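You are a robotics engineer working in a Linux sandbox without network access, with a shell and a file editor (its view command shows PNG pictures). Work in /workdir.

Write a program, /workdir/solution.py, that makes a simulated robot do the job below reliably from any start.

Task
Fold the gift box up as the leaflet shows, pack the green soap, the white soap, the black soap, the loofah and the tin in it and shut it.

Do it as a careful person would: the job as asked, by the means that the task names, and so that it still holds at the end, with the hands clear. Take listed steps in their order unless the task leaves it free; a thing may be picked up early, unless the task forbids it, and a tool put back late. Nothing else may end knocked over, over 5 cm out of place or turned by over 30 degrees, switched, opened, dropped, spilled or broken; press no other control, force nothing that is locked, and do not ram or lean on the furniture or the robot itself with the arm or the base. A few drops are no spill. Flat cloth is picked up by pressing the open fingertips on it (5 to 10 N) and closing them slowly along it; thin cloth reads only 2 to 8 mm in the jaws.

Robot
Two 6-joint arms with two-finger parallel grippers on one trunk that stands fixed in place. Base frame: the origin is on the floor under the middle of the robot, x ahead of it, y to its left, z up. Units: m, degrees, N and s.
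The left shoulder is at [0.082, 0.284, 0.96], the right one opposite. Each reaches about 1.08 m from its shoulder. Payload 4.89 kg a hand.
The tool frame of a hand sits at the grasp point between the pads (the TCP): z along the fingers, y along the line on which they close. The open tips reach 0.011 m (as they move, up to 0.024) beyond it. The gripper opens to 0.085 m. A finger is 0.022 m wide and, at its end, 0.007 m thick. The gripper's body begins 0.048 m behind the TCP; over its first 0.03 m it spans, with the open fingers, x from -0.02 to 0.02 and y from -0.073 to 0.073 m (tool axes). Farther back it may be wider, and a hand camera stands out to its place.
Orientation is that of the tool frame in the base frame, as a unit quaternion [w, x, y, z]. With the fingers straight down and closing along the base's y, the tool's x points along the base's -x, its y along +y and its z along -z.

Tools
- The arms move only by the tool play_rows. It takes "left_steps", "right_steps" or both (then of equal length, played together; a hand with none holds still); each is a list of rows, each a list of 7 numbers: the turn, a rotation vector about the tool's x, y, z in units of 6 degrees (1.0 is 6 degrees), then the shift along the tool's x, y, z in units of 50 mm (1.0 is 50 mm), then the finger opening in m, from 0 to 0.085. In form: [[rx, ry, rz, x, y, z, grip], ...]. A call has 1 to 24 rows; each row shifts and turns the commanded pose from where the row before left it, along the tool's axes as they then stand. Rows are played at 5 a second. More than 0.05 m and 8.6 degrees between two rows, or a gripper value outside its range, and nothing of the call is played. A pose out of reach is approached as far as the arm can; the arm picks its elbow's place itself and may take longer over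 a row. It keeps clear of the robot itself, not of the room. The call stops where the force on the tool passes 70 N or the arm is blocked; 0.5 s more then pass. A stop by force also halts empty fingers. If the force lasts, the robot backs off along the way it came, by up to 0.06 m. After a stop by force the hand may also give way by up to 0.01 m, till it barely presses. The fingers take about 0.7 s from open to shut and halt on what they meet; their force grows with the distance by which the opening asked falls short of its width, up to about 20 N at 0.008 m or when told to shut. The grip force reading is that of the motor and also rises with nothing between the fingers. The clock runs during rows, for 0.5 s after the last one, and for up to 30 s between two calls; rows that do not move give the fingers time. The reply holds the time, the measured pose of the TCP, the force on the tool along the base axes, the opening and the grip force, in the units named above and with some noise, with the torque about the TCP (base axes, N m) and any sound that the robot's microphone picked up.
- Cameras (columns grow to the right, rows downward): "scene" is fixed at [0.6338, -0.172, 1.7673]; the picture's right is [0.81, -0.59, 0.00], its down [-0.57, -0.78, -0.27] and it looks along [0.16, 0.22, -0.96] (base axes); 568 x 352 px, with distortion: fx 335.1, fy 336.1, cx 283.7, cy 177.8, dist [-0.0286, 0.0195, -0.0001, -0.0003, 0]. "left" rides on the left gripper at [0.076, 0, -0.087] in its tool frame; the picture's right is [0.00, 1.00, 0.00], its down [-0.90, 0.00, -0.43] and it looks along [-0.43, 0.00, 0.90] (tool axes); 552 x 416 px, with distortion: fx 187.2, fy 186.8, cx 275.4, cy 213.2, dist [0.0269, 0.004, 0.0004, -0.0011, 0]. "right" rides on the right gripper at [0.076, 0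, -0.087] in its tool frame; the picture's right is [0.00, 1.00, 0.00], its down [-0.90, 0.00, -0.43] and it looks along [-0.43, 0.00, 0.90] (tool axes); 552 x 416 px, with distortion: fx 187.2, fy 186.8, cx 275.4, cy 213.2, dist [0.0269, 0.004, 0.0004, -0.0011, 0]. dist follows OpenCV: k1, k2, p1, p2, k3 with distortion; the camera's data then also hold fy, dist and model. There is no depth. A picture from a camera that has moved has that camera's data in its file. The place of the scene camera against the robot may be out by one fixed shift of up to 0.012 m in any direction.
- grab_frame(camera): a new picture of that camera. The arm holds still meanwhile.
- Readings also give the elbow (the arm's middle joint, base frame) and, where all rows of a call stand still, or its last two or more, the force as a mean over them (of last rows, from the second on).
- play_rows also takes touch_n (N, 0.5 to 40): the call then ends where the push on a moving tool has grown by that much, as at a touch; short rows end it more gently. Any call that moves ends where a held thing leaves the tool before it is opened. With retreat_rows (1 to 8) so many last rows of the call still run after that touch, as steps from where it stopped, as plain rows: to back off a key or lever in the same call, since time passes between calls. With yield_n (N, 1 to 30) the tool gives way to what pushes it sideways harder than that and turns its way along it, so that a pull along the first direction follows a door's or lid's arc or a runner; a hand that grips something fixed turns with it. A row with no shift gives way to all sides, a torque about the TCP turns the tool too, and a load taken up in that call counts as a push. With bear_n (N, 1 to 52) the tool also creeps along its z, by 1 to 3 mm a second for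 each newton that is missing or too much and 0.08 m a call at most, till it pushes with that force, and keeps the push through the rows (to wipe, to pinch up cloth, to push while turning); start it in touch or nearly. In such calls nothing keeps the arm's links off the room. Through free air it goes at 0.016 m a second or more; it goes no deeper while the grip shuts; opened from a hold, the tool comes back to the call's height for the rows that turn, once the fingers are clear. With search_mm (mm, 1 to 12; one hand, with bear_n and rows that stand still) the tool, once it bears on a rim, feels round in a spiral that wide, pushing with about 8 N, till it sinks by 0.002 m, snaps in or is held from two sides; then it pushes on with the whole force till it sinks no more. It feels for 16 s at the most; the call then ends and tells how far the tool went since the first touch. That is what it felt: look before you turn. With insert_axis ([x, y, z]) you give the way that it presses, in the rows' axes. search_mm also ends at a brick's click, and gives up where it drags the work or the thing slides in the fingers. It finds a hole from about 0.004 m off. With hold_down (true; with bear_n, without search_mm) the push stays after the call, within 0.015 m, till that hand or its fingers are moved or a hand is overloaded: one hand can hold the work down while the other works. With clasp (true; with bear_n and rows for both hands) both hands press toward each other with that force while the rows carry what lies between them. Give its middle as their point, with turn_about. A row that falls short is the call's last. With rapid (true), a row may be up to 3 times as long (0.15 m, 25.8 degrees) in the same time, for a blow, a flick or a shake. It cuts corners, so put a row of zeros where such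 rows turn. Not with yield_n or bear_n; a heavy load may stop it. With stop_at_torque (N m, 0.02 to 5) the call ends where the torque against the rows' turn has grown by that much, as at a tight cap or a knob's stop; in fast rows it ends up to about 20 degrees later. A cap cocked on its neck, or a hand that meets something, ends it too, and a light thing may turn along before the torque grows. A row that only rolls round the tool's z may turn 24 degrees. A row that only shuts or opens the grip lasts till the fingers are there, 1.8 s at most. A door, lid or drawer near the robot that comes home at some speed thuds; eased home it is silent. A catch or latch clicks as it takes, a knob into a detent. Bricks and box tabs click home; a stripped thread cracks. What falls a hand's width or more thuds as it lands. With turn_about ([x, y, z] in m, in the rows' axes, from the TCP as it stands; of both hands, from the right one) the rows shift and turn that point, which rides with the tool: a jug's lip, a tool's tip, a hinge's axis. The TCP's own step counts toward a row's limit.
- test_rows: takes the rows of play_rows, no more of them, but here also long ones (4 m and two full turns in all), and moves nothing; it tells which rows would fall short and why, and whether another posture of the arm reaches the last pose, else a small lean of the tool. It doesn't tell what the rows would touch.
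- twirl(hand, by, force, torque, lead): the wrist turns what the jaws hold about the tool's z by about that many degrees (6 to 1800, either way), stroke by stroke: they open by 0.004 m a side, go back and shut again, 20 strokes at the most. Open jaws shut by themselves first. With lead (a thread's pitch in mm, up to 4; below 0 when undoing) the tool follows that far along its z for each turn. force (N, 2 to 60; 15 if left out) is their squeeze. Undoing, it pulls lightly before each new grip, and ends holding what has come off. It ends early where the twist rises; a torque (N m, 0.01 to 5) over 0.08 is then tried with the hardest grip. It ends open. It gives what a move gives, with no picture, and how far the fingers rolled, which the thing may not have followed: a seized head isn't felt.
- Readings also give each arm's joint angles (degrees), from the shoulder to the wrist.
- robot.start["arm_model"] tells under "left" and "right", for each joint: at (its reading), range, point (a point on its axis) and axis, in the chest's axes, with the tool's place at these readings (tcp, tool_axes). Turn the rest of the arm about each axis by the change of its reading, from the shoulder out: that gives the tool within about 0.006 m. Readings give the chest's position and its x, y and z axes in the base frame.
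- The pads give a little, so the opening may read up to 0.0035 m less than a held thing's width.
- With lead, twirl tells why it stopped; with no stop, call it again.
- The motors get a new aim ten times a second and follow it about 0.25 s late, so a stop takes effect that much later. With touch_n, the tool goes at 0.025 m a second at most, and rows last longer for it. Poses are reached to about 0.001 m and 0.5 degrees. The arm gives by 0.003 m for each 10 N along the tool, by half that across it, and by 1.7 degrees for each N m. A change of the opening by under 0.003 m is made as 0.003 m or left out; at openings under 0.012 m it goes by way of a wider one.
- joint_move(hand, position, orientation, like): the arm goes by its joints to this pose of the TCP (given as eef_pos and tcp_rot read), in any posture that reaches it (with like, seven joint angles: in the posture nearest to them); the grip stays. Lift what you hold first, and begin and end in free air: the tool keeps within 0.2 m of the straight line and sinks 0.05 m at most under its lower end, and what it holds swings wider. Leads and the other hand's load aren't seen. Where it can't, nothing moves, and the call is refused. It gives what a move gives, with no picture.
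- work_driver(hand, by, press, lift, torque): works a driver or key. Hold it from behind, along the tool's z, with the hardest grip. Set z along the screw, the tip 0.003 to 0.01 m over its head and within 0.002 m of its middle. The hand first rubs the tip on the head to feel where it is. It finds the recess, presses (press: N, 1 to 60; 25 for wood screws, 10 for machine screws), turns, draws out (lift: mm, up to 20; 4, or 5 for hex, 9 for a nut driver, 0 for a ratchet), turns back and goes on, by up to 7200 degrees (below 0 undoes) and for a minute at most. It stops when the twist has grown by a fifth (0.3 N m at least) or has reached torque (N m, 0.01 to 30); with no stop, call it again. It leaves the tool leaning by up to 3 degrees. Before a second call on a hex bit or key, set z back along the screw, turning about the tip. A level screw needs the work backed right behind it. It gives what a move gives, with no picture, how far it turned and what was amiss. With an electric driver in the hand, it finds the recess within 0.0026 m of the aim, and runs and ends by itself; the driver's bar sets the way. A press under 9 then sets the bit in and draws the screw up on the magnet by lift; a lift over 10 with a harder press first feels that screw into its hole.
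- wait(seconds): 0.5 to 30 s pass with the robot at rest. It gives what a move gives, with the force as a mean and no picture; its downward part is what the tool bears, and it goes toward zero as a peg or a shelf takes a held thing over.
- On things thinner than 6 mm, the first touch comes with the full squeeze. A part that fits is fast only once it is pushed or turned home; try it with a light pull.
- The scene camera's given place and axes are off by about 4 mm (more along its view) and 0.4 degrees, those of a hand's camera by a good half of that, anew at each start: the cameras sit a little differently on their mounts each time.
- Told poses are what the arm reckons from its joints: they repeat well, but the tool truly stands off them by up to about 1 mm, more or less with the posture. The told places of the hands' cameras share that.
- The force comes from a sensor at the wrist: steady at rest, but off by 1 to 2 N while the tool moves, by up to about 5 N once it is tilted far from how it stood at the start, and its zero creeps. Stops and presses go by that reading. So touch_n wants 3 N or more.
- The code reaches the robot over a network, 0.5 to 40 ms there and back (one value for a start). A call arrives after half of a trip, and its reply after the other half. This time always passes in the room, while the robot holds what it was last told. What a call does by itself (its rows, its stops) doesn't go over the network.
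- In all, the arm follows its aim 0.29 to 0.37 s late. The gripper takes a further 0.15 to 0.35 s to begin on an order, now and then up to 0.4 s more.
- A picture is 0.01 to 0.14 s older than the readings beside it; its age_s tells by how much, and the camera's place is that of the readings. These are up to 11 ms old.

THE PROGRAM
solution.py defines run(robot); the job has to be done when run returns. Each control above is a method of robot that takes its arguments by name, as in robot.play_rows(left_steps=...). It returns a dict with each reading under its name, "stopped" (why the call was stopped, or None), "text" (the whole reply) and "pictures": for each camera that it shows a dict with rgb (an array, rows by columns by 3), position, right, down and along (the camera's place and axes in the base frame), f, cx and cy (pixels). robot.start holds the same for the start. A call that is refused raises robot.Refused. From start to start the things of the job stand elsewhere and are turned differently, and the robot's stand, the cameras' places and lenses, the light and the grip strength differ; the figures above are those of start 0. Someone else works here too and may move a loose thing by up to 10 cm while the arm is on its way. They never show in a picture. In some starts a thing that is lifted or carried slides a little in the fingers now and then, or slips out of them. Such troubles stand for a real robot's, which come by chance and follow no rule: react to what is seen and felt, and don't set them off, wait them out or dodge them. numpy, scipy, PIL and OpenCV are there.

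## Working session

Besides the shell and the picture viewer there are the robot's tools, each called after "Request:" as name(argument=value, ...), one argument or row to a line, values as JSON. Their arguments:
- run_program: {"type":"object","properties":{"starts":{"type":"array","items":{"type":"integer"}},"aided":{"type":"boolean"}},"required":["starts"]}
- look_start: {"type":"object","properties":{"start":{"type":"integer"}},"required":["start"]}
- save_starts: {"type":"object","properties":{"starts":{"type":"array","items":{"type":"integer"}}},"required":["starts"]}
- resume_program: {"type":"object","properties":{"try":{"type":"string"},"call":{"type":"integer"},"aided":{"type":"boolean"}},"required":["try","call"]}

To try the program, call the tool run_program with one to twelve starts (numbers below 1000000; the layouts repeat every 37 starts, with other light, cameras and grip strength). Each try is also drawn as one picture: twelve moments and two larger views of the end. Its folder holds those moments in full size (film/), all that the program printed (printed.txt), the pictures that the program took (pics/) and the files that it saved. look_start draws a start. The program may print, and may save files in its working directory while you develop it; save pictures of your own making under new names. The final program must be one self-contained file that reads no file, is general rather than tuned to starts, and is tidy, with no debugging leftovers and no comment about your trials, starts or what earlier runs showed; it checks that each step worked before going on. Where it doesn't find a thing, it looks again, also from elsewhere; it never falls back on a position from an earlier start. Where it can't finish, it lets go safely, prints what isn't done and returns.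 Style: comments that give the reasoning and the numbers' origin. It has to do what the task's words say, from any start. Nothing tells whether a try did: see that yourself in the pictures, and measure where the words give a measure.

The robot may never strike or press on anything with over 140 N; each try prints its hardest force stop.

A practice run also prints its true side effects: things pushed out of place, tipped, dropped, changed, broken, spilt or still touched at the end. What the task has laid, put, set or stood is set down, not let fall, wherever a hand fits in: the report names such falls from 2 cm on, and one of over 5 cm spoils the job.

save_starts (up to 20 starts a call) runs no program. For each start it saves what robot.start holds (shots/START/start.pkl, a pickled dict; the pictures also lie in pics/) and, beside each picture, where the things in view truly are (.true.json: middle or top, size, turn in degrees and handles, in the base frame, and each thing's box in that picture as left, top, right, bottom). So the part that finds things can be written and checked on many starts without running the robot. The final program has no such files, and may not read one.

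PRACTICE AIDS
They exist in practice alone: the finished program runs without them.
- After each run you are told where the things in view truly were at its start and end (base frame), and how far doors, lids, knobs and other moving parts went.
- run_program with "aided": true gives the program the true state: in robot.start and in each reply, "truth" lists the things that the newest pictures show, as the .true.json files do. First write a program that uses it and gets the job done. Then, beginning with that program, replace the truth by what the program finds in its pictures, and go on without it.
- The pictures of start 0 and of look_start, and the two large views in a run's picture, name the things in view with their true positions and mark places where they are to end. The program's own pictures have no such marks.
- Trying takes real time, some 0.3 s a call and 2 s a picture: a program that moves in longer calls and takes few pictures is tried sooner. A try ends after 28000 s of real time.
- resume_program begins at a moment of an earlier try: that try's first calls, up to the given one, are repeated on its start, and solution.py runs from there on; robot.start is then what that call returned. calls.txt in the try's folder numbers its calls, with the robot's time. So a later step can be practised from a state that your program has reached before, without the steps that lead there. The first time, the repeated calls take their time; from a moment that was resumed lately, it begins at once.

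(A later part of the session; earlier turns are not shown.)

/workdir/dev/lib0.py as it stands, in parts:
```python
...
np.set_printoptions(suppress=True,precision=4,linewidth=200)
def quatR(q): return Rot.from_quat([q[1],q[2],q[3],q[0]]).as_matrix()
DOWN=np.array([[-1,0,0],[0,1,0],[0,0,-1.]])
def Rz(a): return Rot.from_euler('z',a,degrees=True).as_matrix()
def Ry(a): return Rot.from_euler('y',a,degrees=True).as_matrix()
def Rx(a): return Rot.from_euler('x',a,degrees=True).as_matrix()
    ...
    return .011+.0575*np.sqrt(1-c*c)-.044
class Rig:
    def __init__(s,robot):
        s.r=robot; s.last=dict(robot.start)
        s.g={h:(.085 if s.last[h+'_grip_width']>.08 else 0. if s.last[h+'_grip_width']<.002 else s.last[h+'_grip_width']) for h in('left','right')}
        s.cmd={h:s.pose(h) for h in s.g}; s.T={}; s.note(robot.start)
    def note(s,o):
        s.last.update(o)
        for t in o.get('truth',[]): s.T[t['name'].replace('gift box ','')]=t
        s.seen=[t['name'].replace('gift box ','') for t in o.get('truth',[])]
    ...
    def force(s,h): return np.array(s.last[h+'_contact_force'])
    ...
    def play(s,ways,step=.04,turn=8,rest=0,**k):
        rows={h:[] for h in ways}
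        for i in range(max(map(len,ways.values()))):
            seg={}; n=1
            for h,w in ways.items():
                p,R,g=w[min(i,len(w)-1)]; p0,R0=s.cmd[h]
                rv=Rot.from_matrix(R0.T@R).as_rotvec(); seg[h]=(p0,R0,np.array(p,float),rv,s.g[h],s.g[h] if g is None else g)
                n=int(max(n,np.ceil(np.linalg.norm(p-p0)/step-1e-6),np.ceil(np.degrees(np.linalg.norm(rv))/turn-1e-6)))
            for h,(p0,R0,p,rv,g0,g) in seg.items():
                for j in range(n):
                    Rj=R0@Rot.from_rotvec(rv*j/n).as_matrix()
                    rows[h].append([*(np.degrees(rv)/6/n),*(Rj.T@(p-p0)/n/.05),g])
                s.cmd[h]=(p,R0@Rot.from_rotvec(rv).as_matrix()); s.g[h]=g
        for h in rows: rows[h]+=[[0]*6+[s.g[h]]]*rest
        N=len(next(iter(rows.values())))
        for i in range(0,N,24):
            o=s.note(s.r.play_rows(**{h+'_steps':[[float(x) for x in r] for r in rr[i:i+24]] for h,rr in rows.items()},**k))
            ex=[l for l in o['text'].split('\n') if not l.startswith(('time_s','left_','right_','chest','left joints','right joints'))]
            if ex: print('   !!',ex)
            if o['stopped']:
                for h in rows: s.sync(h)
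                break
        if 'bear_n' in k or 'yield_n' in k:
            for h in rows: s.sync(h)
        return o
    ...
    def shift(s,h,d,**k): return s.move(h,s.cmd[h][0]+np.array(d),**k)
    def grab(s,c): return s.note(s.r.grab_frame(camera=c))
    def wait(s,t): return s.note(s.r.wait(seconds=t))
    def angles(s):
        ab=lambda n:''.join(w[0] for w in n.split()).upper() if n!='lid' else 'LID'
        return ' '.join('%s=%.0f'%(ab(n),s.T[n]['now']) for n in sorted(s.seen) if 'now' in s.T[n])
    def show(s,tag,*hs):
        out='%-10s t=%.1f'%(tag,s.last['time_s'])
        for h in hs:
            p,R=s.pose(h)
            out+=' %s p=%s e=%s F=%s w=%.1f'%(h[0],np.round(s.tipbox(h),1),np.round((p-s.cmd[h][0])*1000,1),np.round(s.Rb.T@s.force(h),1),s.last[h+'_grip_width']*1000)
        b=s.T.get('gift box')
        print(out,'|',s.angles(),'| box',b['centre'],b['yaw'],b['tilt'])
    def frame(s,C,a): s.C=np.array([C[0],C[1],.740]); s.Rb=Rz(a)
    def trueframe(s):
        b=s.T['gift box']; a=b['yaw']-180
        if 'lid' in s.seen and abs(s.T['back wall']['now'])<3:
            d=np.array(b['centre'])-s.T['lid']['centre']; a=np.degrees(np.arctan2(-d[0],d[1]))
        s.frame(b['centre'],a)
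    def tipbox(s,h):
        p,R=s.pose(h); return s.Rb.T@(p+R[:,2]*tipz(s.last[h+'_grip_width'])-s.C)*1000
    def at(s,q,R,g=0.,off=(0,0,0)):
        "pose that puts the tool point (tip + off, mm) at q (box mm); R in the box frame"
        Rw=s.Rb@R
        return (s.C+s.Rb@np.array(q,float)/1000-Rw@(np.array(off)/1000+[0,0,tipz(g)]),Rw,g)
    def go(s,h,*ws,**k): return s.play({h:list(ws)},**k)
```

```bash
cd /workdir; python3 - <<'E'
s=open('dev/lib0.py').read()
s=s.replace("def quatR(q)","_log=open('log.txt','w')\ndef print(*a):\n    _log.write(' '.join(map(str,a))+'\\n'); _log.flush()\ndef quatR(q)",1)
s=s.replace("if ex: print('   !!',ex)","if ex: print('   !!',' '.join(ex).replace(\"the force on the tool changed by as much as was asked; the commanded pose now lies on the row's line, as far along as the tool got\",'touch')[:300])")
s=s.replace("""        print(out,'|',s.angles(),'| box',b['centre'],b['yaw'],b['tilt'])""","""        print(out,'|',s.angles(),'| box',np.round(s.Rb.T@(np.array(b['centre'])-s.C)*1000),b['yaw'],b['tilt'])""")
s=s.replace("""for n in sorted(s.seen) if 'now' in s.T[n])""","""for n in sorted(s.seen) if abs(s.T[n].get('now',0))>.6)""")
s=s.replace("""' %s p=%s e=%s F=%s w=%.1f'%(h[0],np.round(s.tipbox(h),1),np.round((p-s.cmd[h][0])*1000,1),np.round(s.Rb.T@s.force(h),1),s.last[h+'_grip_width']*1000)""","""' %s p=%s e=%s F=%s'%(h[0],fm(s.tipbox(h)),fm(s.Rb.T@(p-s.cmd[h][0])*1000),fm(s.Rb.T@s.force(h)))+(' w=%.1f'%(s.last[h+'_grip_width']*1000) if s.last[h+'_grip_width']>.0005 else '')""")
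s=s.replace("class Rig:","def fm(v): return '('+','.join('%.1f'%x for x in v)+')'\nclass Rig:")
open('dev/lib0.py','w').write(s)
E
cat > dev/e1.py <<'E'
def run(robot):
    t0=time.time()
    b=Rig(robot); b.trueframe()
    RL=Rx(-20)@Ry(-15)@DOWN
    RR=Rx(0)@DOWN
    b.play({'left':[b.at([40,50,120],RL),b.at([40,50,20],RL)],'right':[b.at([-165,-20,120],RR),b.at([-165,-20,30],RR)]},rest=2)
    b.grab('scene'); b.grab('right')
    o=b.go('left',b.at([40,50,-5],RL),touch_n=3,step=.003); b.show('touch','left')
    b.shift('left',[0,0,-.010],rest=2,step=.003); b.show('dn','left')
    b.go('right',b.at([-160,-20,1.],RR),step=.01,rest=2); b.show('low','right','left')
    for u in (-153,-152,-151,-150):
        b.go('right',b.at([u,-20,1.],RR),step=.002,rest=2); b.show('edge','right','left')
    for a in (5,10,15,20,30,40,50,60):
        r=np.radians(a)
        b.go('right',b.at([-150+45*(1-np.cos(r)),-20,1+45*np.sin(r)],RR),step=.003); b.show('arc%d'%a,'right','left')
    b.grab('right')
    for a in (60,90,105,120,135,150):
        r=np.radians(a)
        z=min(35*np.sin(r),30)
        u=-96.6-z/np.tan(r)-1.5-11
        if a>90: z=45*np.sin(r); u=-96.6-45*np.cos(r)-12.5 if a<100 else u; z=min(z,z) 
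        if a>100: z=35*np.sin(r)+2; u=-96.6-35*np.cos(r)-11
        b.go('right',b.at([u,-20,z+1.5],RR),step=.005,rest=2); b.show('fold%d'%a,'right')
        b.go('right',b.at([-112,-20,25],RR) if a>90 else b.at([-135,-20,25],RR),b.at([-150,-20,15],RR),b.at([-160,-20,15],RR),step=.01,rest=2); b.show('rel','right')
        b.wait(3); b.show('wait')
        if b.T['right side']['now']<25: break
        b.go('right',b.at([-160,-20,5],RR),b.at([-135,-20,8],RR),step=.01)
    print(time.time()-t0)
E
cat dev/lib0.py dev/e1.py > solution.py; cat > L <<'E'
#!/bin/bash
d=$(ls -d /workdir/runs/* | tail -${1:-1} | head -1); echo $d; cat $d/log.txt; tail -5 $d/printed.txt
E
chmod +x L
```

```text
(no output)
```

Request:
run_program(
  starts=[0],
  aided=true,
)

```text
start 0: the program ran to its end; ended at 31 s after 22 calls; force stops 0; side effects: gift box is still touched; picture: runs/005_start0/film.png
truly, at the start (base frame, m): gift box middle [0.791, -0.045, 0.741], turned 175.0 degrees; green soap middle [0.744, 0.23, 0.758], turned -80.0 degrees; gift box inside top [0.791, -0.047, 0.743], turned 175.0 degrees; white soap middle [0.831, 0.239, 0.758], turned -91.0 degrees; black soap middle [0.919, 0.248, 0.758], turned -79.0 degrees; loofah middle [0.873, 0.326, 0.758], turned -84.0 degrees; tin middle [0.773, 0.317, 0.758], turned -84.0 degrees; gift box right back ear middle [0.664, -0.127, 0.741], turned to 0.0 degrees (shut 90.0, open 0.0); gift box right lid wing middle [0.665, -0.22, 0.741], turned to 0.0 degrees (shut 90.0, open 0.0); gift box right side middle [0.672, -0.034, 0.741], turned to 0.0 degrees (shut 90.0, open 0.0); goods board middle [0.827, 0.277, 0.744], turned -84.0 degrees; gift box back wall middle [0.782, -0.139, 0.741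], turned to -0.0 degrees (shut 90.0, open 0.0); gift box right front ear middle [0.682, 0.062, 0.741], turned to -0.0 degrees (shut 90.0, open 0.0); gift box lid middle [0.774, -0.228, 0.741], turned to 0.0 degrees (shut 90.0, open 0.0); gift box lid flap middle [0.766, -0.312, 0.741], turned to 0.0 degrees (shut 90.0, open 0.0)
truly, at the end (base frame, m): gift box middle [0.792, -0.045, 0.741], turned 175.0 degrees; green soap middle [0.744, 0.23, 0.758], turned -80.0 degrees; gift box inside top [0.792, -0.047, 0.743], turned 175.0 degrees; white soap middle [0.831, 0.239, 0.758], turned -91.0 degrees; black soap middle [0.919, 0.248, 0.758], turned -79.0 degrees; loofah middle [0.873, 0.326, 0.758], turned -84.0 degrees; tin middle [0.773, 0.317, 0.758], turned -84.0 degrees; gift box front wall middle [0.801, 0.049, 0.742], turned to 0.0 degrees (shut 90.0, open 0.0); gift box right side middle [0.674, -0.034, 0.742], turned to 0.0 degrees (shut 90.0, open 0.0); gift box wall top middle [0.803, 0.074, 0.742], turned to -0.0 degrees (shut 90.0, open 0.0); gift box right back ear middle [0.665, -0.128, 0.742], turned to 0.0 degrees (shut 90.0, open 0.0); gift box inner wall middle [0.806, 0.1, 0.742], turned to -0.0 degrees (shut 90.0, open 0.0); gift box left front ear middle [0.92, 0.04, 0.742], turned to 0.0 degrees (shut 90.0, open 0.0); gift box left side middle [0.911, -0.056, 0.742], turned to 0.0 degrees (shut 90.0, open 0.0); gift box right front ear middle [0.683, 0.062, 0.742], turned to 0.0 degrees (shut 90.0, open 0.0); gift box back wall middle [0.784, -0.139, 0.741], turned to -0.0 degrees (shut 90.0, open 0.0)
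truly, parts that move: gift box right back ear turns from 90 (shut) to 0 (open) degrees: 0 at the start, 0 to 0 on the way, 0 at the end; gift box right lid wing turns from 90 (shut) to 0 (open) degrees: 0 at the start, 0 to 0 on the way, 0 at the end; gift box right side turns from 90 (shut) to 0 (open) degrees: 0 at the start, 0 to 0 on the way, 0 at the end; gift box back wall turns from 90 (shut) to 0 (open) degrees: -0 at the start, -0 to -0 on the way, -0 at the end; gift box right front ear turns from 90 (shut) to 0 (open) degrees: -0 at the start, -0 to -0 on the way, 0 at the end; gift box lid turns from 90 (shut) to 0 (open) degrees: 0 at the start, 0 to 0 on the way, 0 at the end; gift box lid flap turns from 90 (shut) to 0 (open) degrees: 0 at the start, 0 to 0 on the way, 0 at the end; gift box front wall turns from 90 (shut) to 0 (open) degrees: -0 at the start, -0 to -0 on the way, 0 at the end
```

```bash
cd /workdir; ./L
```

```text
/workdir/runs/005_start0
   !! stopped in row 8 (left hand): touch
touch      t=6.1 l p=(40.5,50.6,6.1) e=(0.0,0.0,0.0) F=(-1.3,0.2,3.0) |  | box [0. 0. 2.] 175.0 0
dn         t=8.0 l p=(40.2,50.6,5.2) e=(-0.3,0.2,9.0) F=(-5.2,0.8,17.2) |  | box [0. 0. 1.] 175.0 0
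low        t=9.6 r p=(-160.5,-19.9,1.6) e=(-0.6,0.2,0.6) F=(-0.5,0.3,0.8) l p=(40.3,50.7,5.2) e=(-0.2,0.2,9.0) F=(-5.0,0.7,17.7) |  | box [0. 0. 1.] 175.0 0
edge       t=11.4 r p=(-153.3,-20.3,1.8) e=(-0.4,-0.2,0.8) F=(-0.9,0.4,0.6) l p=(40.3,50.7,5.2) e=(-0.2,0.2,9.0) F=(-5.3,0.5,17.2) |  | box [0. 0. 1.] 175.0 0
edge       t=12.7 r p=(-152.4,-20.0,2.0) e=(-0.4,0.1,1.0) F=(-0.4,0.9,0.5) l p=(40.3,50.7,5.2) e=(-0.2,0.2,9.0) F=(-5.2,0.5,17.2) |  | box [0. 0. 1.] 175.0 0
edge       t=13.9 r p=(-151.9,-20.2,1.9) e=(-0.9,-0.1,0.9) F=(-2.6,0.6,0.0) l p=(40.3,50.7,5.2) e=(-0.2,0.2,9.0) F=(-4.7,0.8,17.4) |  | box [1. 0. 1.] 175.0 0
edge       t=15.1 r p=(-151.4,-19.8,1.4) e=(-1.4,0.3,0.4) F=(-3.3,0.2,0.4) l p=(40.7,50.7,5.2) e=(0.1,0.2,9.0) F=(-3.6,0.7,17.3) |  | box [1. 0. 1.] 175.0 0
arc5       t=16.2 r p=(-150.2,-20.2,5.6) e=(-0.4,-0.2,0.7) F=(-0.3,-0.1,0.1) l p=(41.0,50.7,5.2) e=(0.4,0.2,9.0) F=(-3.0,0.4,17.1) |  | box [1. 0. 1.] 175.0 0
arc10      t=17.2 r p=(-149.5,-20.0,9.0) e=(-0.3,0.1,0.2) F=(-0.4,-0.2,0.2) l p=(41.0,50.7,5.2) e=(0.4,0.2,9.0) F=(-2.9,0.4,16.6) |  | box [1. 0. 1.] 175.0 0
arc15      t=18.2 r p=(-148.5,-19.8,12.5) e=(-0.0,0.3,-0.2) F=(-0.3,0.2,-0.5) l p=(41.0,50.7,5.2) e=(0.4,0.2,9.0) F=(-3.4,0.6,16.9) |  | box [1. 0. 1.] 175.0 0
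arc20      t=19.3 r p=(-147.2,-19.9,17.3) e=(-0.0,0.2,0.9) F=(-0.4,0.5,-0.3) l p=(41.0,50.7,5.2) e=(0.4,0.2,9.0) F=(-2.9,0.5,17.2) |  | box [1. 0. 1.] 175.0 0
arc30      t=20.5 r p=(-144.0,-19.8,24.2) e=(-0.1,0.3,0.7) F=(-0.9,0.6,0.2) l p=(41.1,50.7,5.2) e=(0.5,0.2,9.0) F=(-3.0,0.2,16.7) |  | box [1. 0. 1.] 175.0 0
arc40      t=21.7 r p=(-139.4,-20.3,30.4) e=(0.1,-0.3,0.5) F=(-0.5,0.3,-0.2) l p=(41.1,50.7,5.2) e=(0.5,0.2,9.0) F=(-3.0,0.5,16.7) |  | box [1. 0. 1.] 175.0 0
arc50      t=22.9 r p=(-134.1,-19.7,36.1) e=(-0.2,0.4,0.6) F=(-0.6,0.4,-0.2) l p=(41.1,50.7,5.2) e=(0.5,0.2,9.0) F=(-3.0,0.2,16.8) |  | box [1. 0. 1.] 175.0 0
arc60      t=24.2 r p=(-128.0,-19.6,40.0) e=(-0.5,0.5,0.0) F=(-0.4,0.1,-0.1) l p=(41.1,50.7,5.2) e=(0.5,0.2,9.0) F=(-3.0,0.5,17.1) |  | box [1. 0. 1.] 175.0 0
fold60     t=25.6 r p=(-127.1,-19.8,32.0) e=(-0.7,0.3,0.5) F=(-0.4,0.4,0.4) |  | box [1. 0. 1.] 175.0 0
rel        t=27.7 r p=(-160.1,-19.7,15.5) e=(-0.2,0.3,0.5) F=(-0.3,0.3,-0.7) |  | box [1. 0. 1.] 175.0 0
wait       t=31.2 |  | box [1. 0. 1.] 175.0 0
39.29712200164795
```

```bash
cd /workdir; cat > dev/e1.py <<'E'
def run(robot):
    t0=time.time()
    b=Rig(robot); b.trueframe()
    RL=Rx(-20)@Ry(-15)@DOWN
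    RR=Rx(0)@DOWN
    b.play({'left':[b.at([40,50,120],RL),b.at([40,50,20],RL)],'right':[b.at([-165,-20,120],RR),b.at([-165,-20,30],RR)]},rest=2)
    b.grab('scene'); b.grab('right')
    o=b.go('left',b.at([40,50,-5],RL),touch_n=3,step=.003); b.show('touch','left')
    b.shift('left',[0,0,-.018],rest=2,step=.003); b.show('dn','left')
    b.go('right',b.at([-160,-20,8.],RR),step=.01,rest=2); b.show('low','right','left')
    b.go('right',b.at([-160,-20,-4.],RR),step=.002,touch_n=3); b.show('table','right','left')
    b.go('right',b.at([-160,-20,1],RR),step=.002,rest=2); b.show('table','right','left')
    for u in (-152,-150,-149,-148,-147):
        b.go('right',b.at([u,-20,1.],RR),step=.002,rest=2); b.show('edge','right','left')
    b.grab('right')
    for a in (1,2,3,4,6,8,10,15,20,30,40):
        r=np.radians(a)
        b.go('right',b.at([-147+45*(1-np.cos(r)),-20,1+45*np.sin(r)],RR),step=.002); b.show('arc%d'%a,'right','left')
    b.grab('right')
    if b.T['right side']['now']>10: return
    RR=Ry(-5)@Rz(-90)@DOWN
    print(RR)
    off=(0,-30,0) if RR[0,1]>0 else (0,30,0)
    b.go('right',b.at([-150,-20,40],RR,.06,off),b.at([-150,-20,8],RR,.06,off),step=.01,rest=2); b.show('low','right','left')
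    b.go('right',b.at([-150,-20,-4],RR,.06,off),step=.002,touch_n=3); b.show('table','right','left')
    b.go('right',b.at([-150,-20,1.4],RR,.06,off),step=.002,rest=2); b.show('table','right','left')
    for u in (-141,-139,-137,-135):
        b.go('right',b.at([u,-20,1.4],RR,.06,off),step=.002,rest=2); b.show('edge','right','left')
    b.grab('right')
    for a in (1,2,3,4,6,8,10,15,20,30,40):
        r=np.radians(a)
        b.go('right',b.at([-135+45*(1-np.cos(r)),-20,1.4+45*np.sin(r)],RR,.06,off),step=.002); b.show('arc%d'%a,'right','left')
    b.grab('right')
E
cat dev/lib0.py dev/e1.py > solution.py
```

```text
(no output)
```

Request:
run_program(
  starts=[0],
  aided=true,
)

```text
start 0: the program ran to its end; ended at 56 s after 46 calls; force stops 0; side effects: gift box is still touched; picture: runs/006_start0/film.png
truly, at the start (base frame, m): gift box middle [0.791, -0.045, 0.741], turned 175.0 degrees; green soap middle [0.744, 0.23, 0.758], turned -80.0 degrees; gift box inside top [0.791, -0.047, 0.743], turned 175.0 degrees; white soap middle [0.831, 0.239, 0.758], turned -91.0 degrees; black soap middle [0.919, 0.248, 0.758], turned -79.0 degrees; loofah middle [0.873, 0.326, 0.758], turned -84.0 degrees; tin middle [0.773, 0.317, 0.758], turned -84.0 degrees; gift box right back ear middle [0.664, -0.127, 0.741], turned to 0.0 degrees (shut 90.0, open 0.0); gift box right lid wing middle [0.665, -0.22, 0.741], turned to 0.0 degrees (shut 90.0, open 0.0); gift box right side middle [0.672, -0.034, 0.741], turned to 0.0 degrees (shut 90.0, open 0.0); goods board middle [0.827, 0.277, 0.744], turned -84.0 degrees; gift box back wall middle [0.782, -0.139, 0.741], turned to -0.0 degrees (shut 90.0, open 0.0); gift box right front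 ear middle [0.682, 0.062, 0.741], turned to -0.0 degrees (shut 90.0, open 0.0); gift box lid middle [0.774, -0.228, 0.741], turned to 0.0 degrees (shut 90.0, open 0.0); gift box lid flap middle [0.766, -0.312, 0.741], turned to 0.0 degrees (shut 90.0, open 0.0)
truly, at the end (base frame, m): gift box middle [0.796, -0.045, 0.742], turned 175.0 degrees; green soap middle [0.744, 0.23, 0.758], turned -80.0 degrees; gift box inside top [0.796, -0.047, 0.743], turned 175.0 degrees; white soap middle [0.831, 0.239, 0.758], turned -91.0 degrees; black soap middle [0.919, 0.248, 0.758], turned -79.0 degrees; loofah middle [0.873, 0.326, 0.758], turned -84.0 degrees; tin middle [0.773, 0.317, 0.758], turned -84.0 degrees; gift box front wall middle [0.804, 0.049, 0.742], turned to 0.0 degrees (shut 90.0, open 0.0); gift box right side middle [0.677, -0.036, 0.742], turned to -0.0 degrees (shut 90.0, open 0.0); gift box wall top middle [0.806, 0.074, 0.742], turned to -0.0 degrees (shut 90.0, open 0.0); gift box right back ear middle [0.67, -0.129, 0.742], turned to 0.0 degrees (shut 90.0, open 0.0); gift box inner wall middle [0.808, 0.1, 0.742], turned to -0.0 degrees (shut 90.0, open 0.0); gift box left front ear middle [0.923, 0.042, 0.742], turned to 0.0 degrees (shut 90.0, open 0.0); gift box left side middle [0.915, -0.055, 0.742], turned to 0.0 degrees (shut 90.0, open 0.0); gift box right front ear middle [0.685, 0.06, 0.742], turned to 0.0 degrees (shut 90.0, open 0.0); gift box back wall middle [0.789, -0.139, 0.741], turned to -0.0 degrees (shut 90.0, open 0.0)
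truly, parts that move: gift box right back ear turns from 90 (shut) to 0 (open) degrees: 0 at the start, 0 to 0 on the way, 0 at the end; gift box right lid wing turns from 90 (shut) to 0 (open) degrees: 0 at the start, 0 to 0 on the way, 0 at the end; gift box right side turns from 90 (shut) to 0 (open) degrees: 0 at the start, 0 to 2.5 on the way, -0 at the end; gift box back wall turns from 90 (shut) to 0 (open) degrees: -0 at the start, -0 to -0 on the way, -0 at the end; gift box right front ear turns from 90 (shut) to 0 (open) degrees: -0 at the start, -0 to -0 on the way, 0 at the end; gift box lid turns from 90 (shut) to 0 (open) degrees: 0 at the start, 0 to 0 on the way, 0 at the end; gift box lid flap turns from 90 (shut) to 0 (open) degrees: 0 at the start, 0 to 0 on the way, 0 at the end; gift box front wall turns from 90 (shut) to 0 (open) degrees: -0 at the start, -0 to -0 on the way, 0 at the end
```

```bash
cd /workdir; ./L
```

```text
/workdir/runs/006_start0
   !! stopped in row 7 (left hand): touch
touch      t=6.1 l p=(40.4,50.5,6.2) e=(0.0,0.0,0.0) F=(-1.6,0.4,3.7) |  | box [0. 0. 2.] 175.0 0
dn         t=8.3 l p=(40.2,50.4,4.9) e=(-0.3,0.2,16.5) F=(-9.3,1.1,31.8) |  | box [0. 0. 1.] 175.0 0
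low        t=10.8 r p=(-159.7,-19.8,8.7) e=(0.2,0.2,0.7) F=(-0.2,0.1,0.5) l p=(40.3,50.4,4.9) e=(-0.2,0.2,16.5) F=(-9.0,1.3,32.2) |  | box [0. 0. 1.] 175.0 0
   !! stopped in row 6 (right hand): touch
table      t=12.7 r p=(-158.7,-20.4,-0.2) e=(0.0,0.0,0.0) F=(0.8,-0.3,3.0) l p=(41.1,50.5,5.9) e=(0.7,0.4,17.5) F=(-3.4,1.6,4.9) |  | box [ 1. -1.  1.] 174.0 0
table      t=13.9 r p=(-159.9,-19.5,0.5) e=(0.0,0.5,-0.5) F=(-0.3,0.4,0.3) l p=(41.2,50.7,5.8) e=(0.7,0.5,17.4) F=(-2.4,0.9,5.6) |  | box [ 1. -1.  1.] 174.0 0
edge       t=15.9 r p=(-152.8,-20.0,0.6) e=(-0.8,0.1,-0.4) F=(-0.4,0.5,0.4) l p=(41.2,50.7,5.8) e=(0.7,0.5,17.4) F=(-2.2,0.8,5.3) |  | box [ 1. -1.  1.] 174.0 0
edge       t=17.1 r p=(-150.7,-20.2,0.7) e=(-0.7,-0.1,-0.3) F=(-1.9,0.3,0.5) l p=(41.6,50.8,5.9) e=(1.0,0.6,17.5) F=(-1.1,0.7,4.5) | RS=1 | box [ 2. -1.  2.] 175.0 0
edge       t=18.4 r p=(-149.8,-20.0,0.5) e=(-0.8,0.1,-0.5) F=(-3.4,-0.5,0.2) l p=(41.9,51.0,5.9) e=(1.3,0.7,17.5) F=(0.1,1.2,4.8) |  | box [2. 0. 1.] 175.0 0
edge       t=19.6 r p=(-149.4,-19.9,0.6) e=(-1.3,0.2,-0.4) F=(-3.8,-0.3,0.4) l p=(41.9,51.2,5.8) e=(1.3,0.9,17.5) F=(-0.0,1.5,4.8) |  | box [3. 0. 1.] 175.0 0
edge       t=20.8 r p=(-148.1,-19.7,0.4) e=(-1.0,0.4,-0.6) F=(-3.9,-0.3,0.5) l p=(42.0,51.3,5.9) e=(1.4,1.0,17.6) F=(-0.2,1.5,4.8) |  | box [4. 0. 1.] 175.0 0
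arc1       t=21.7 r p=(-148.1,-19.7,0.4) e=(-1.0,0.4,-1.4) F=(-3.8,-0.6,0.4) l p=(42.0,51.3,5.8) e=(1.4,1.0,17.5) F=(-0.4,1.7,4.8) |  | box [4. 0. 1.] 175.0 0
arc2       t=22.5 r p=(-147.7,-20.1,1.7) e=(-0.7,-0.0,-0.9) F=(-3.4,-0.9,-1.3) l p=(42.0,51.2,5.8) e=(1.4,0.9,17.5) F=(0.3,1.7,4.6) | RS=2 | box [4. 0. 2.] 175.0 0
arc3       t=23.3 r p=(-147.7,-19.7,2.0) e=(-0.7,0.4,-1.4) F=(-3.1,-0.7,-0.3) l p=(42.0,51.2,5.8) e=(1.4,0.9,17.5) F=(-0.0,1.6,5.1) | RS=2 | box [4. 0. 2.] 175.0 0
arc4       t=24.2 r p=(-147.6,-19.5,3.0) e=(-0.7,0.6,-1.2) F=(-2.9,-0.7,-0.9) l p=(42.0,51.1,5.9) e=(1.4,0.8,17.6) F=(-0.3,1.3,4.8) | RS=2 | box [4. 0. 2.] 175.0 0
arc6       t=25.9 r p=(-148.3,-20.1,6.2) e=(-1.6,-0.0,0.5) F=(0.2,0.4,-0.1) l p=(41.8,50.9,5.9) e=(1.2,0.7,17.5) F=(-0.8,0.8,5.4) | RS=1 | box [ 4. -1.  2.] 175.0 0
arc8       t=26.7 r p=(-148.2,-20.0,7.0) e=(-1.7,0.1,-0.3) F=(-0.1,0.3,-0.4) l p=(41.8,51.0,5.8) e=(1.2,0.7,17.5) F=(-0.7,0.7,5.1) | RS=1 | box [ 4. -1.  2.] 175.0 0
arc10      t=27.5 r p=(-147.8,-19.4,8.9) e=(-1.5,0.7,0.1) F=(0.0,0.0,0.0) l p=(41.8,51.0,5.8) e=(1.2,0.7,17.5) F=(-0.7,1.0,4.8) | RS=1 | box [ 4. -1.  2.] 175.0 0
arc15      t=28.6 r p=(-147.6,-19.9,12.4) e=(-2.1,0.2,-0.3) F=(-0.6,-0.1,0.3) l p=(41.8,51.0,5.8) e=(1.2,0.7,17.5) F=(-0.5,1.6,4.8) | RS=1 | box [ 4. -1.  2.] 175.0 0
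arc20      t=29.6 r p=(-145.6,-19.7,16.0) e=(-1.3,0.3,-0.4) F=(-0.5,-0.0,-0.1) l p=(41.8,51.0,5.8) e=(1.2,0.7,17.5) F=(-0.5,0.9,4.9) | RS=1 | box [ 4. -1.  2.] 175.0 0
arc30      t=31.0 r p=(-142.6,-20.0,23.4) e=(-1.7,0.0,-0.1) F=(-0.3,0.5,0.0) l p=(41.8,51.0,5.8) e=(1.2,0.7,17.5) F=(-0.8,1.0,5.0) | RS=1 | box [ 4. -1.  2.] 175.0 0
arc40      t=32.5 r p=(-138.0,-19.3,29.4) e=(-1.5,0.8,-0.5) F=(-0.5,0.4,-0.2) l p=(41.8,51.0,5.8) e=(1.2,0.7,17.5) F=(-0.8,0.8,5.0) | RS=1 | box [ 4. -1.  2.] 175.0 0
[[-0.      0.9962  0.0872]
 [ 1.      0.      0.    ]
 [-0.      0.0872 -0.9962]]
low        t=36.7 r p=(-121.6,-19.5,10.3) e=(-1.4,0.4,-0.4) F=(-0.4,-0.2,0.1) w=60.0 l p=(41.7,51.0,5.8) e=(1.1,0.7,17.5) F=(-1.0,1.0,5.1) | RS=1 | box [ 4. -1.  2.] 175.0 0
   !! stopped in row 6 (right hand): touch
table      t=38.6 r p=(-121.3,-19.7,2.6) e=(0.0,0.0,0.0) F=(-0.0,0.5,0.6) w=60.0 l p=(41.6,51.0,6.4) e=(1.1,0.8,18.0) F=(-0.7,0.7,3.1) | RS=1 | box [ 4. -1.  2.] 175.0 0
table      t=39.8 r p=(-120.4,-20.1,3.6) e=(-0.4,0.0,-0.5) F=(-0.7,0.1,0.3) w=60.0 l p=(41.6,51.1,6.3) e=(1.1,0.8,18.0) F=(-1.3,1.1,3.3) | RS=1 | box [4. 0. 2.] 175.0 0
edge       t=41.9 r p=(-112.0,-20.0,4.0) e=(-1.0,0.1,-0.1) F=(-1.7,0.4,0.1) w=60.0 l p=(41.6,51.1,6.3) e=(1.1,0.8,18.0) F=(-1.0,0.7,3.1) | RS=1 | box [4. 0. 2.] 175.0 0
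edge       t=43.1 r p=(-109.8,-20.2,4.2) e=(-0.7,-0.1,0.1) F=(-0.8,0.3,0.1) w=60.0 l p=(41.6,51.1,6.3) e=(1.1,0.8,18.0) F=(-0.8,0.9,3.1) | RS=1 | box [4. 0. 2.] 175.0 0
edge       t=44.3 r p=(-107.3,-20.3,4.1) e=(-0.2,-0.3,0.0) F=(-0.6,0.1,-0.2) w=60.0 l p=(41.6,51.1,6.3) e=(1.1,0.8,18.0) F=(-0.8,1.4,3.0) | RS=1 | box [4. 0. 2.] 175.0 0
edge       t=45.5 r p=(-106.3,-19.9,4.1) e=(-1.3,0.2,-0.1) F=(-1.9,-0.3,0.0) w=60.4 l p=(41.7,51.1,6.3) e=(1.2,0.8,18.0) F=(-0.1,1.0,3.3) | RS=1 | box [4. 0. 2.] 175.0 0
arc1       t=46.4 r p=(-106.2,-19.8,4.1) e=(-1.2,0.2,-0.8) F=(-1.9,-0.3,0.0) w=60.4 l p=(41.7,51.1,6.3) e=(1.2,0.8,18.0) F=(-0.1,1.2,3.4) | RS=1 | box [4. 0. 2.] 175.0 0
arc2       t=47.2 r p=(-104.7,-19.5,5.2) e=(0.3,0.6,-0.4) F=(-0.6,-0.1,-0.1) w=60.0 l p=(41.7,51.2,6.3) e=(1.2,0.9,18.0) F=(-0.8,1.9,3.5) |  | box [5. 0. 2.] 175.0 0
arc3       t=48.0 r p=(-105.3,-20.7,6.3) e=(-0.3,-0.6,-0.1) F=(-1.0,-0.4,0.0) w=60.0 l p=(41.6,51.2,6.3) e=(1.1,0.9,18.0) F=(-1.1,1.6,3.4) |  | box [5. 0. 2.] 175.0 0
arc4       t=48.9 r p=(-104.7,-19.5,7.4) e=(0.2,0.6,0.2) F=(-0.8,0.0,0.2) w=60.0 l p=(41.6,51.1,6.3) e=(1.1,0.8,18.0) F=(-1.5,1.9,3.3) |  | box [5. 0. 2.] 175.0 0
arc6       t=49.7 r p=(-104.5,-19.5,8.5) e=(0.3,0.6,-0.3) F=(-0.7,-0.2,-0.3) w=60.0 l p=(41.6,51.1,6.3) e=(1.1,0.8,18.0) F=(-0.9,1.9,3.3) |  | box [5. 0. 2.] 175.0 0
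arc8       t=50.5 r p=(-104.8,-19.6,10.5) e=(-0.2,0.5,0.2) F=(-0.6,-0.1,0.2) w=60.0 l p=(41.6,51.1,6.3) e=(1.1,0.8,18.0) F=(-0.9,1.6,2.8) |  | box [5. 0. 2.] 175.0 0
arc10      t=51.4 r p=(-104.6,-19.5,11.6) e=(-0.3,0.6,-0.3) F=(-0.7,-0.3,0.0) w=60.0 l p=(41.6,51.1,6.3) e=(1.1,0.8,18.0) F=(-0.9,1.8,3.4) |  | box [5. 0. 2.] 175.0 0
arc15      t=52.4 r p=(-103.9,-20.1,15.5) e=(-0.4,-0.1,-0.2) F=(-0.7,-0.1,-0.7) w=60.0 l p=(41.6,51.1,6.3) e=(1.1,0.8,18.0) F=(-0.9,1.7,3.1) |  | box [5. 0. 2.] 175.0 0
arc20      t=53.5 r p=(-102.5,-20.1,19.6) e=(-0.1,-0.0,0.2) F=(-0.9,-0.4,-0.5) w=60.0 l p=(41.6,51.1,6.3) e=(1.1,0.8,18.0) F=(-1.2,1.5,3.6) |  | box [5. 0. 2.] 175.0 0
arc30      t=54.9 r p=(-99.3,-19.9,26.5) e=(-0.2,0.2,-0.1) F=(-1.4,-0.0,-0.5) w=60.0 l p=(41.6,51.1,6.3) e=(1.1,0.8,18.0) F=(-1.5,1.3,3.4) |  | box [5. 0. 2.] 175.0 0
arc40      t=56.3 r p=(-94.4,-20.1,32.9) e=(0.1,0.0,-0.1) F=(-0.6,0.2,-0.1) w=60.0 l p=(41.6,51.1,6.3) e=(1.1,0.8,18.0) F=(-1.0,1.5,3.5) |  | box [5. 0. 2.] 175.0 0
```

```bash
cd /workdir; cat > dev/e1.py <<'E'
def run(robot):
    t0=time.time()
    b=Rig(robot); b.trueframe()
    RL=Rx(-20)@Ry(-15)@DOWN
    RR=Rx(0)@DOWN
    b.play({'left':[b.at([40,50,120],RL),b.at([40,50,20],RL)],'right':[b.at([-165,-20,120],RR),b.at([-165,-20,30],RR)]},rest=2)
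    b.grab('scene'); b.grab('right')
    o=b.go('left',b.at([40,50,-5],RL),touch_n=3,step=.003); b.show('touch','left')
    b.shift('left',[0,0,0],rest=8,bear_n=40,hold_down=True); b.show('dn','left')
    b.go('right',b.at([-160,-20,1],RR),step=.01,rest=2); b.show('low','right','left')
    for u in (-152,-150,-149,-148,-147):
        b.go('right',b.at([u,-20,1.],RR),step=.002,rest=2); b.show('edge','right')
    for a in (1,2,3,4,6,8,10,15,20,30,40):
        r=np.radians(a)
        b.go('right',b.at([-147+45*(1-np.cos(r)),-20,1+45*np.sin(r)],RR),step=.002); b.show('arc%d'%a,'right')
    b.grab('right'); b.show('x','left')
    if b.T['right side']['now']>10: return
    RR=Ry(-5)@Rz(-90)@DOWN
    off=(0,-30,0) if RR[0,1]>0 else (0,30,0)
    b.go('right',b.at([-150,-20,40],RR,.06,off),b.at([-150,-20,1.2],RR,.06,off),step=.01,rest=2); b.show('low','right','left')
    for u in (-141,-139,-137,-135):
        b.go('right',b.at([u,-20,1.2],RR,.06,off),step=.002,rest=2); b.show('edge','right')
    b.grab('right')
    for a in (1,2,3,4,6,8,10,15,20,30,40):
        r=np.radians(a)
        b.go('right',b.at([-135+45*(1-np.cos(r)),-20,1.2+45*np.sin(r)],RR,.06,off),step=.002); b.show('arc%d'%a,'right')
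    b.grab('right'); b.show('x','left')
E
cat dev/lib0.py dev/e1.py > solution.py
```

```text
(no output)
```

Request:
run_program(
  starts=[0],
  aided=true,
)

```text
start 0: the program ran to its end; ended at 49 s after 41 calls; force stops 0; side effects: gift box is still touched; picture: runs/007_start0/film.png
truly, at the start (base frame, m): gift box middle [0.791, -0.045, 0.741], turned 175.0 degrees; green soap middle [0.744, 0.23, 0.758], turned -80.0 degrees; gift box inside top [0.791, -0.047, 0.743], turned 175.0 degrees; white soap middle [0.831, 0.239, 0.758], turned -91.0 degrees; black soap middle [0.919, 0.248, 0.758], turned -79.0 degrees; loofah middle [0.873, 0.326, 0.758], turned -84.0 degrees; tin middle [0.773, 0.317, 0.758], turned -84.0 degrees; gift box right back ear middle [0.664, -0.127, 0.741], turned to 0.0 degrees (shut 90.0, open 0.0); gift box right lid wing middle [0.665, -0.22, 0.741], turned to 0.0 degrees (shut 90.0, open 0.0); gift box right side middle [0.672, -0.034, 0.741], turned to 0.0 degrees (shut 90.0, open 0.0); goods board middle [0.827, 0.277, 0.744], turned -84.0 degrees; gift box back wall middle [0.782, -0.139, 0.741], turned to -0.0 degrees (shut 90.0, open 0.0); gift box right front ear middle [0.682, 0.062, 0.741], turned to -0.0 degrees (shut 90.0, open 0.0); gift box lid middle [0.774, -0.228, 0.741], turned to 0.0 degrees (shut 90.0, open 0.0); gift box lid flap middle [0.766, -0.312, 0.741], turned to 0.0 degrees (shut 90.0, open 0.0)
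truly, at the end (base frame, m): gift box middle [0.797, -0.051, 0.741], turned 174.0 degrees; green soap middle [0.744, 0.23, 0.758], turned -80.0 degrees; gift box inside top [0.797, -0.053, 0.743], turned 174.0 degrees; white soap middle [0.831, 0.239, 0.758], turned -91.0 degrees; black soap middle [0.919, 0.248, 0.758], turned -79.0 degrees; loofah middle [0.873, 0.326, 0.758], turned -84.0 degrees; tin middle [0.773, 0.317, 0.758], turned -84.0 degrees; gift box front wall middle [0.807, 0.043, 0.742], turned to 0.0 degrees (shut 90.0, open 0.0); gift box right side middle [0.679, -0.039, 0.742], turned to 0.0 degrees (shut 90.0, open 0.0); gift box wall top middle [0.809, 0.068, 0.742], turned to -0.0 degrees (shut 90.0, open 0.0); gift box right back ear middle [0.669, -0.132, 0.742], turned to 0.0 degrees (shut 90.0, open 0.0); gift box inner wall middle [0.812, 0.094, 0.742], turned to -0.0 degrees (shut 90.0, open 0.0); gift box left front ear middle [0.925, 0.033, 0.742], turned to 0.0 degrees (shut 90.0, open 0.0); gift box left side middle [0.916, -0.063, 0.742], turned to 0.0 degrees (shut 90.0, open 0.0); gift box right front ear middle [0.689, 0.057, 0.742], turned to 0.0 degrees (shut 90.0, open 0.0); gift box back wall middle [0.788, -0.145, 0.741], turned to 0.0 degrees (shut 90.0, open 0.0)
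truly, parts that move: gift box right back ear turns from 90 (shut) to 0 (open) degrees: 0 at the start, 0 to 0 on the way, 0 at the end; gift box right lid wing turns from 90 (shut) to 0 (open) degrees: 0 at the start, 0 to 0 on the way, 0 at the end; gift box right side turns from 90 (shut) to 0 (open) degrees: 0 at the start, 0 to 0 on the way, 0 at the end; gift box back wall turns from 90 (shut) to 0 (open) degrees: -0 at the start, -0 to -0 on the way, 0 at the end; gift box right front ear turns from 90 (shut) to 0 (open) degrees: -0 at the start, -0 to -0 on the way, 0 at the end; gift box lid turns from 90 (shut) to 0 (open) degrees: 0 at the start, 0 to 0 on the way, 0 at the end; gift box lid flap turns from 90 (shut) to 0 (open) degrees: 0 at the start, 0 to 0 on the way, 0 at the end; gift box front wall turns from 90 (shut) to 0 (open) degrees: -0 at the start, -0 to -0 on the way, 0 at the end
```

```bash
cd /workdir; ./L
```

```text
/workdir/runs/007_start0
   !! stopped in row 8 (left hand): touch
touch      t=6.1 l p=(40.5,50.6,6.1) e=(0.0,0.0,0.0) F=(-1.3,0.2,3.0) |  | box [0. 0. 2.] 175.0 0
dn         t=8.6 l p=(45.8,45.9,4.9) e=(0.0,0.0,0.0) F=(-11.7,10.1,37.3) |  | box [ 5. -5.  1.] 174.0 0
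low        t=11.1 r p=(-159.8,-20.1,1.9) e=(0.2,0.0,0.9) F=(-0.2,-0.0,0.1) l p=(46.0,45.7,4.9) e=(0.1,-0.1,0.0) F=(-11.7,10.5,37.6) |  | box [ 5. -5.  1.] 174.0 0
edge       t=12.9 r p=(-152.0,-19.9,1.0) e=(-0.0,0.2,-0.0) F=(-0.4,0.2,0.0) |  | box [ 5. -5.  1.] 174.0 0
edge       t=14.1 r p=(-149.4,-19.5,1.7) e=(0.6,0.6,0.7) F=(-0.1,0.5,0.2) |  | box [ 6. -4.  1.] 174.0 0
edge       t=15.4 r p=(-149.0,-19.7,1.2) e=(-0.0,0.4,0.2) F=(-0.5,0.7,0.2) |  | box [ 6. -4.  1.] 174.0 0
edge       t=16.6 r p=(-147.3,-19.6,0.9) e=(0.7,0.5,-0.1) F=(-0.0,0.5,0.4) |  | box [ 6. -4.  1.] 174.0 0
edge       t=17.8 r p=(-147.2,-19.6,0.9) e=(-0.2,0.5,-0.1) F=(-0.2,0.3,0.2) |  | box [ 7. -5.  1.] 174.0 0
arc1       t=18.7 r p=(-146.5,-19.9,2.5) e=(0.4,0.2,0.7) F=(-0.4,0.2,-0.1) |  | box [ 7. -5.  1.] 174.0 0
arc2       t=19.5 r p=(-146.6,-20.4,3.2) e=(0.3,-0.4,0.6) F=(-0.4,0.2,-0.3) |  | box [ 7. -5.  1.] 174.0 0
arc3       t=20.3 r p=(-146.8,-19.6,3.9) e=(0.1,0.5,0.5) F=(-0.6,-0.2,-0.3) |  | box [ 7. -5.  1.] 174.0 0
arc4       t=21.2 r p=(-146.6,-20.6,4.7) e=(0.3,-0.6,0.5) F=(-0.7,0.2,-0.1) |  | box [ 7. -5.  1.] 174.0 0
arc6       t=22.0 r p=(-147.0,-19.3,6.2) e=(-0.3,0.8,0.5) F=(-0.1,0.1,-0.4) |  | box [ 7. -5.  1.] 174.0 0
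arc8       t=22.8 r p=(-146.4,-20.1,8.2) e=(0.1,-0.0,0.9) F=(-0.6,0.1,-0.3) |  | box [ 7. -5.  1.] 174.0 0
arc10      t=23.7 r p=(-145.9,-20.5,8.7) e=(0.4,-0.4,-0.1) F=(-0.8,0.6,-0.6) |  | box [ 7. -5.  1.] 174.0 0
arc15      t=24.7 r p=(-145.6,-20.6,13.0) e=(-0.2,-0.5,0.3) F=(-0.4,0.2,-0.4) |  | box [ 7. -5.  1.] 174.0 0
arc20      t=25.7 r p=(-144.2,-19.7,16.6) e=(0.1,0.4,0.2) F=(-0.3,-0.2,0.1) |  | box [ 7. -5.  1.] 174.0 0
arc30      t=27.1 r p=(-140.7,-20.1,24.2) e=(0.2,-0.0,0.7) F=(-0.2,-0.5,-0.3) |  | box [ 7. -5.  1.] 174.0 0
arc40      t=28.6 r p=(-136.4,-20.3,30.7) e=(0.1,-0.2,0.8) F=(-0.5,-0.3,0.1) |  | box [ 7. -5.  1.] 174.0 0
x          t=28.6 l p=(46.7,45.1,4.8) e=(0.8,-0.7,-0.1) F=(-10.0,7.1,37.0) |  | box [ 7. -5.  1.] 174.0 0
low        t=32.8 r p=(-119.5,-20.2,4.8) e=(0.5,-0.2,0.9) F=(-0.7,0.3,0.2) w=60.0 l p=(46.9,44.9,4.8) e=(1.0,-0.8,-0.1) F=(-9.5,6.9,37.2) |  | box [ 7. -5.  1.] 174.0 0
edge       t=34.9 r p=(-110.6,-19.9,3.9) e=(0.4,0.1,0.0) F=(-0.8,0.2,0.0) w=60.0 |  | box [ 7. -5.  1.] 174.0 0
edge       t=36.1 r p=(-109.0,-20.2,4.0) e=(0.1,-0.2,0.1) F=(-0.6,0.4,0.2) w=60.0 |  | box [ 7. -5.  1.] 174.0 0
edge       t=37.3 r p=(-106.9,-19.8,4.4) e=(0.1,0.2,0.5) F=(-0.9,-0.4,-0.5) w=60.0 |  | box [ 7. -5.  1.] 174.0 0
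edge       t=38.6 r p=(-105.2,-19.9,4.2) e=(-0.1,0.1,0.3) F=(-0.6,0.3,-0.1) w=60.0 |  | box [ 7. -5.  1.] 174.0 0
arc1       t=39.4 r p=(-104.6,-19.6,4.9) e=(0.4,0.4,0.3) F=(-0.9,0.1,0.1) w=60.0 |  | box [ 7. -5.  1.] 174.0 0
arc2       t=40.2 r p=(-104.6,-19.9,5.8) e=(0.4,0.1,0.4) F=(-1.1,-0.1,-0.2) w=60.0 |  | box [ 7. -5.  1.] 174.0 0
arc3       t=41.1 r p=(-104.9,-20.1,6.5) e=(0.1,-0.1,0.3) F=(-0.8,0.4,-0.1) w=60.0 |  | box [ 7. -5.  1.] 174.0 0
arc4       t=41.9 r p=(-104.3,-19.5,7.3) e=(0.6,0.5,0.3) F=(-0.6,0.1,-0.6) w=60.0 |  | box [ 7. -5.  1.] 174.0 0
arc6       t=42.8 r p=(-104.4,-20.0,9.0) e=(0.4,-0.0,0.4) F=(-0.6,0.2,-0.4) w=60.0 |  | box [ 7. -5.  1.] 174.0 0
arc8       t=43.6 r p=(-104.3,-20.0,10.0) e=(0.3,0.0,-0.1) F=(-0.6,0.2,0.2) w=60.0 |  | box [ 7. -5.  1.] 174.0 0
arc10      t=44.4 r p=(-103.9,-19.8,11.9) e=(0.5,0.2,0.2) F=(-0.4,-0.0,0.2) w=60.0 |  | box [ 7. -5.  1.] 174.0 0
arc15      t=45.4 r p=(-103.1,-19.8,15.7) e=(0.4,0.2,0.2) F=(-0.8,0.1,-0.2) w=60.0 |  | box [ 7. -5.  1.] 174.0 0
arc20      t=46.5 r p=(-102.2,-19.9,19.3) e=(0.2,0.1,0.1) F=(-0.7,0.2,-0.5) w=60.0 |  | box [ 7. -5.  1.] 174.0 0
arc30      t=47.9 r p=(-98.3,-19.6,26.7) e=(0.7,0.4,0.3) F=(-0.9,-0.7,0.0) w=60.0 |  | box [ 7. -5.  1.] 174.0 0
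arc40      t=49.3 r p=(-94.0,-20.0,33.0) e=(0.6,-0.0,0.2) F=(-0.4,0.3,-0.2) w=60.0 |  | box [ 7. -5.  1.] 174.0 0
x          t=49.3 l p=(47.2,44.7,4.9) e=(1.3,-1.1,-0.1) F=(-8.2,5.7,36.7) |  | box [ 7. -5.  1.] 174.0 0
```

```bash
cd /workdir; python3 - <<'E'
s=open('dev/e1.py').read()
s=s.replace("b.shift('left',[0,0,0],rest=8,bear_n=40,hold_down=True)","b.shift('left',[-.003,0,-.018],rest=2,step=.003)")
open('dev/e1.py','w').write(s)
E
cat dev/lib0.py dev/e1.py > solution.py
```

```text
(no output)
```

Request:
run_program(
  starts=[0],
  aided=true,
)

```text
start 0: the program ran to its end; ended at 50 s after 41 calls; force stops 0; side effects: gift box is still touched; picture: runs/008_start0/film.png
truly, at the start (base frame, m): gift box middle [0.791, -0.045, 0.741], turned 175.0 degrees; green soap middle [0.744, 0.23, 0.758], turned -80.0 degrees; gift box inside top [0.791, -0.047, 0.743], turned 175.0 degrees; white soap middle [0.831, 0.239, 0.758], turned -91.0 degrees; black soap middle [0.919, 0.248, 0.758], turned -79.0 degrees; loofah middle [0.873, 0.326, 0.758], turned -84.0 degrees; tin middle [0.773, 0.317, 0.758], turned -84.0 degrees; gift box right back ear middle [0.664, -0.127, 0.741], turned to 0.0 degrees (shut 90.0, open 0.0); gift box right lid wing middle [0.665, -0.22, 0.741], turned to 0.0 degrees (shut 90.0, open 0.0); gift box right side middle [0.672, -0.034, 0.741], turned to 0.0 degrees (shut 90.0, open 0.0); goods board middle [0.827, 0.277, 0.744], turned -84.0 degrees; gift box back wall middle [0.782, -0.139, 0.741], turned to -0.0 degrees (shut 90.0, open 0.0); gift box right front ear middle [0.682, 0.062, 0.741], turned to -0.0 degrees (shut 90.0, open 0.0); gift box lid middle [0.774, -0.228, 0.741], turned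 to 0.0 degrees (shut 90.0, open 0.0); gift box lid flap middle [0.766, -0.312, 0.741], turned to 0.0 degrees (shut 90.0, open 0.0)
truly, at the end (base frame, m): gift box middle [0.793, -0.046, 0.741], turned 175.0 degrees; green soap middle [0.744, 0.23, 0.758], turned -80.0 degrees; gift box inside top [0.792, -0.048, 0.743], turned 175.0 degrees; white soap middle [0.831, 0.239, 0.758], turned -91.0 degrees; black soap middle [0.919, 0.248, 0.758], turned -79.0 degrees; loofah middle [0.873, 0.326, 0.758], turned -84.0 degrees; tin middle [0.773, 0.317, 0.758], turned -84.0 degrees; gift box front wall middle [0.8, 0.048, 0.742], turned to 0.0 degrees (shut 90.0, open 0.0); gift box right side middle [0.674, -0.036, 0.741], turned to -0.0 degrees (shut 90.0, open 0.0); gift box wall top middle [0.802, 0.074, 0.742], turned to -0.0 degrees (shut 90.0, open 0.0); gift box right back ear middle [0.666, -0.129, 0.742], turned to 0.0 degrees (shut 90.0, open 0.0); gift box inner wall middle [0.805, 0.099, 0.742], turned to -0.0 degrees (shut 90.0, open 0.0); gift box left front ear middle [0.919, 0.041, 0.742], turned to 0.0 degrees (shut 90.0, open 0.0); gift box left side middle [0.911, -0.056, 0.742], turned to 0.0 degrees (shut 90.0, open 0.0); gift box right front ear middle [0.682, 0.06, 0.742], turned to 0.0 degrees (shut 90.0, open 0.0); gift box back wall middle [0.785, -0.14, 0.741], turned to 0.0 degrees (shut 90.0, open 0.0)
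truly, parts that move: gift box right back ear turns from 90 (shut) to 0 (open) degrees: 0 at the start, 0 to 0 on the way, 0 at the end; gift box right lid wing turns from 90 (shut) to 0 (open) degrees: 0 at the start, 0 to 0 on the way, 0 at the end; gift box right side turns from 90 (shut) to 0 (open) degrees: 0 at the start, 0 to 0.9 on the way, -0 at the end; gift box back wall turns from 90 (shut) to 0 (open) degrees: -0 at the start, -0 to -0 on the way, 0 at the end; gift box right front ear turns from 90 (shut) to 0 (open) degrees: -0 at the start, -0 to -0 on the way, 0 at the end; gift box lid turns from 90 (shut) to 0 (open) degrees: 0 at the start, 0 to 0 on the way, 0 at the end; gift box lid flap turns from 90 (shut) to 0 (open) degrees: 0 at the start, 0 to 0 on the way, 0 at the end; gift box front wall turns from 90 (shut) to 0 (open) degrees: -0 at the start, -0 to -0 on the way, 0 at the end
```

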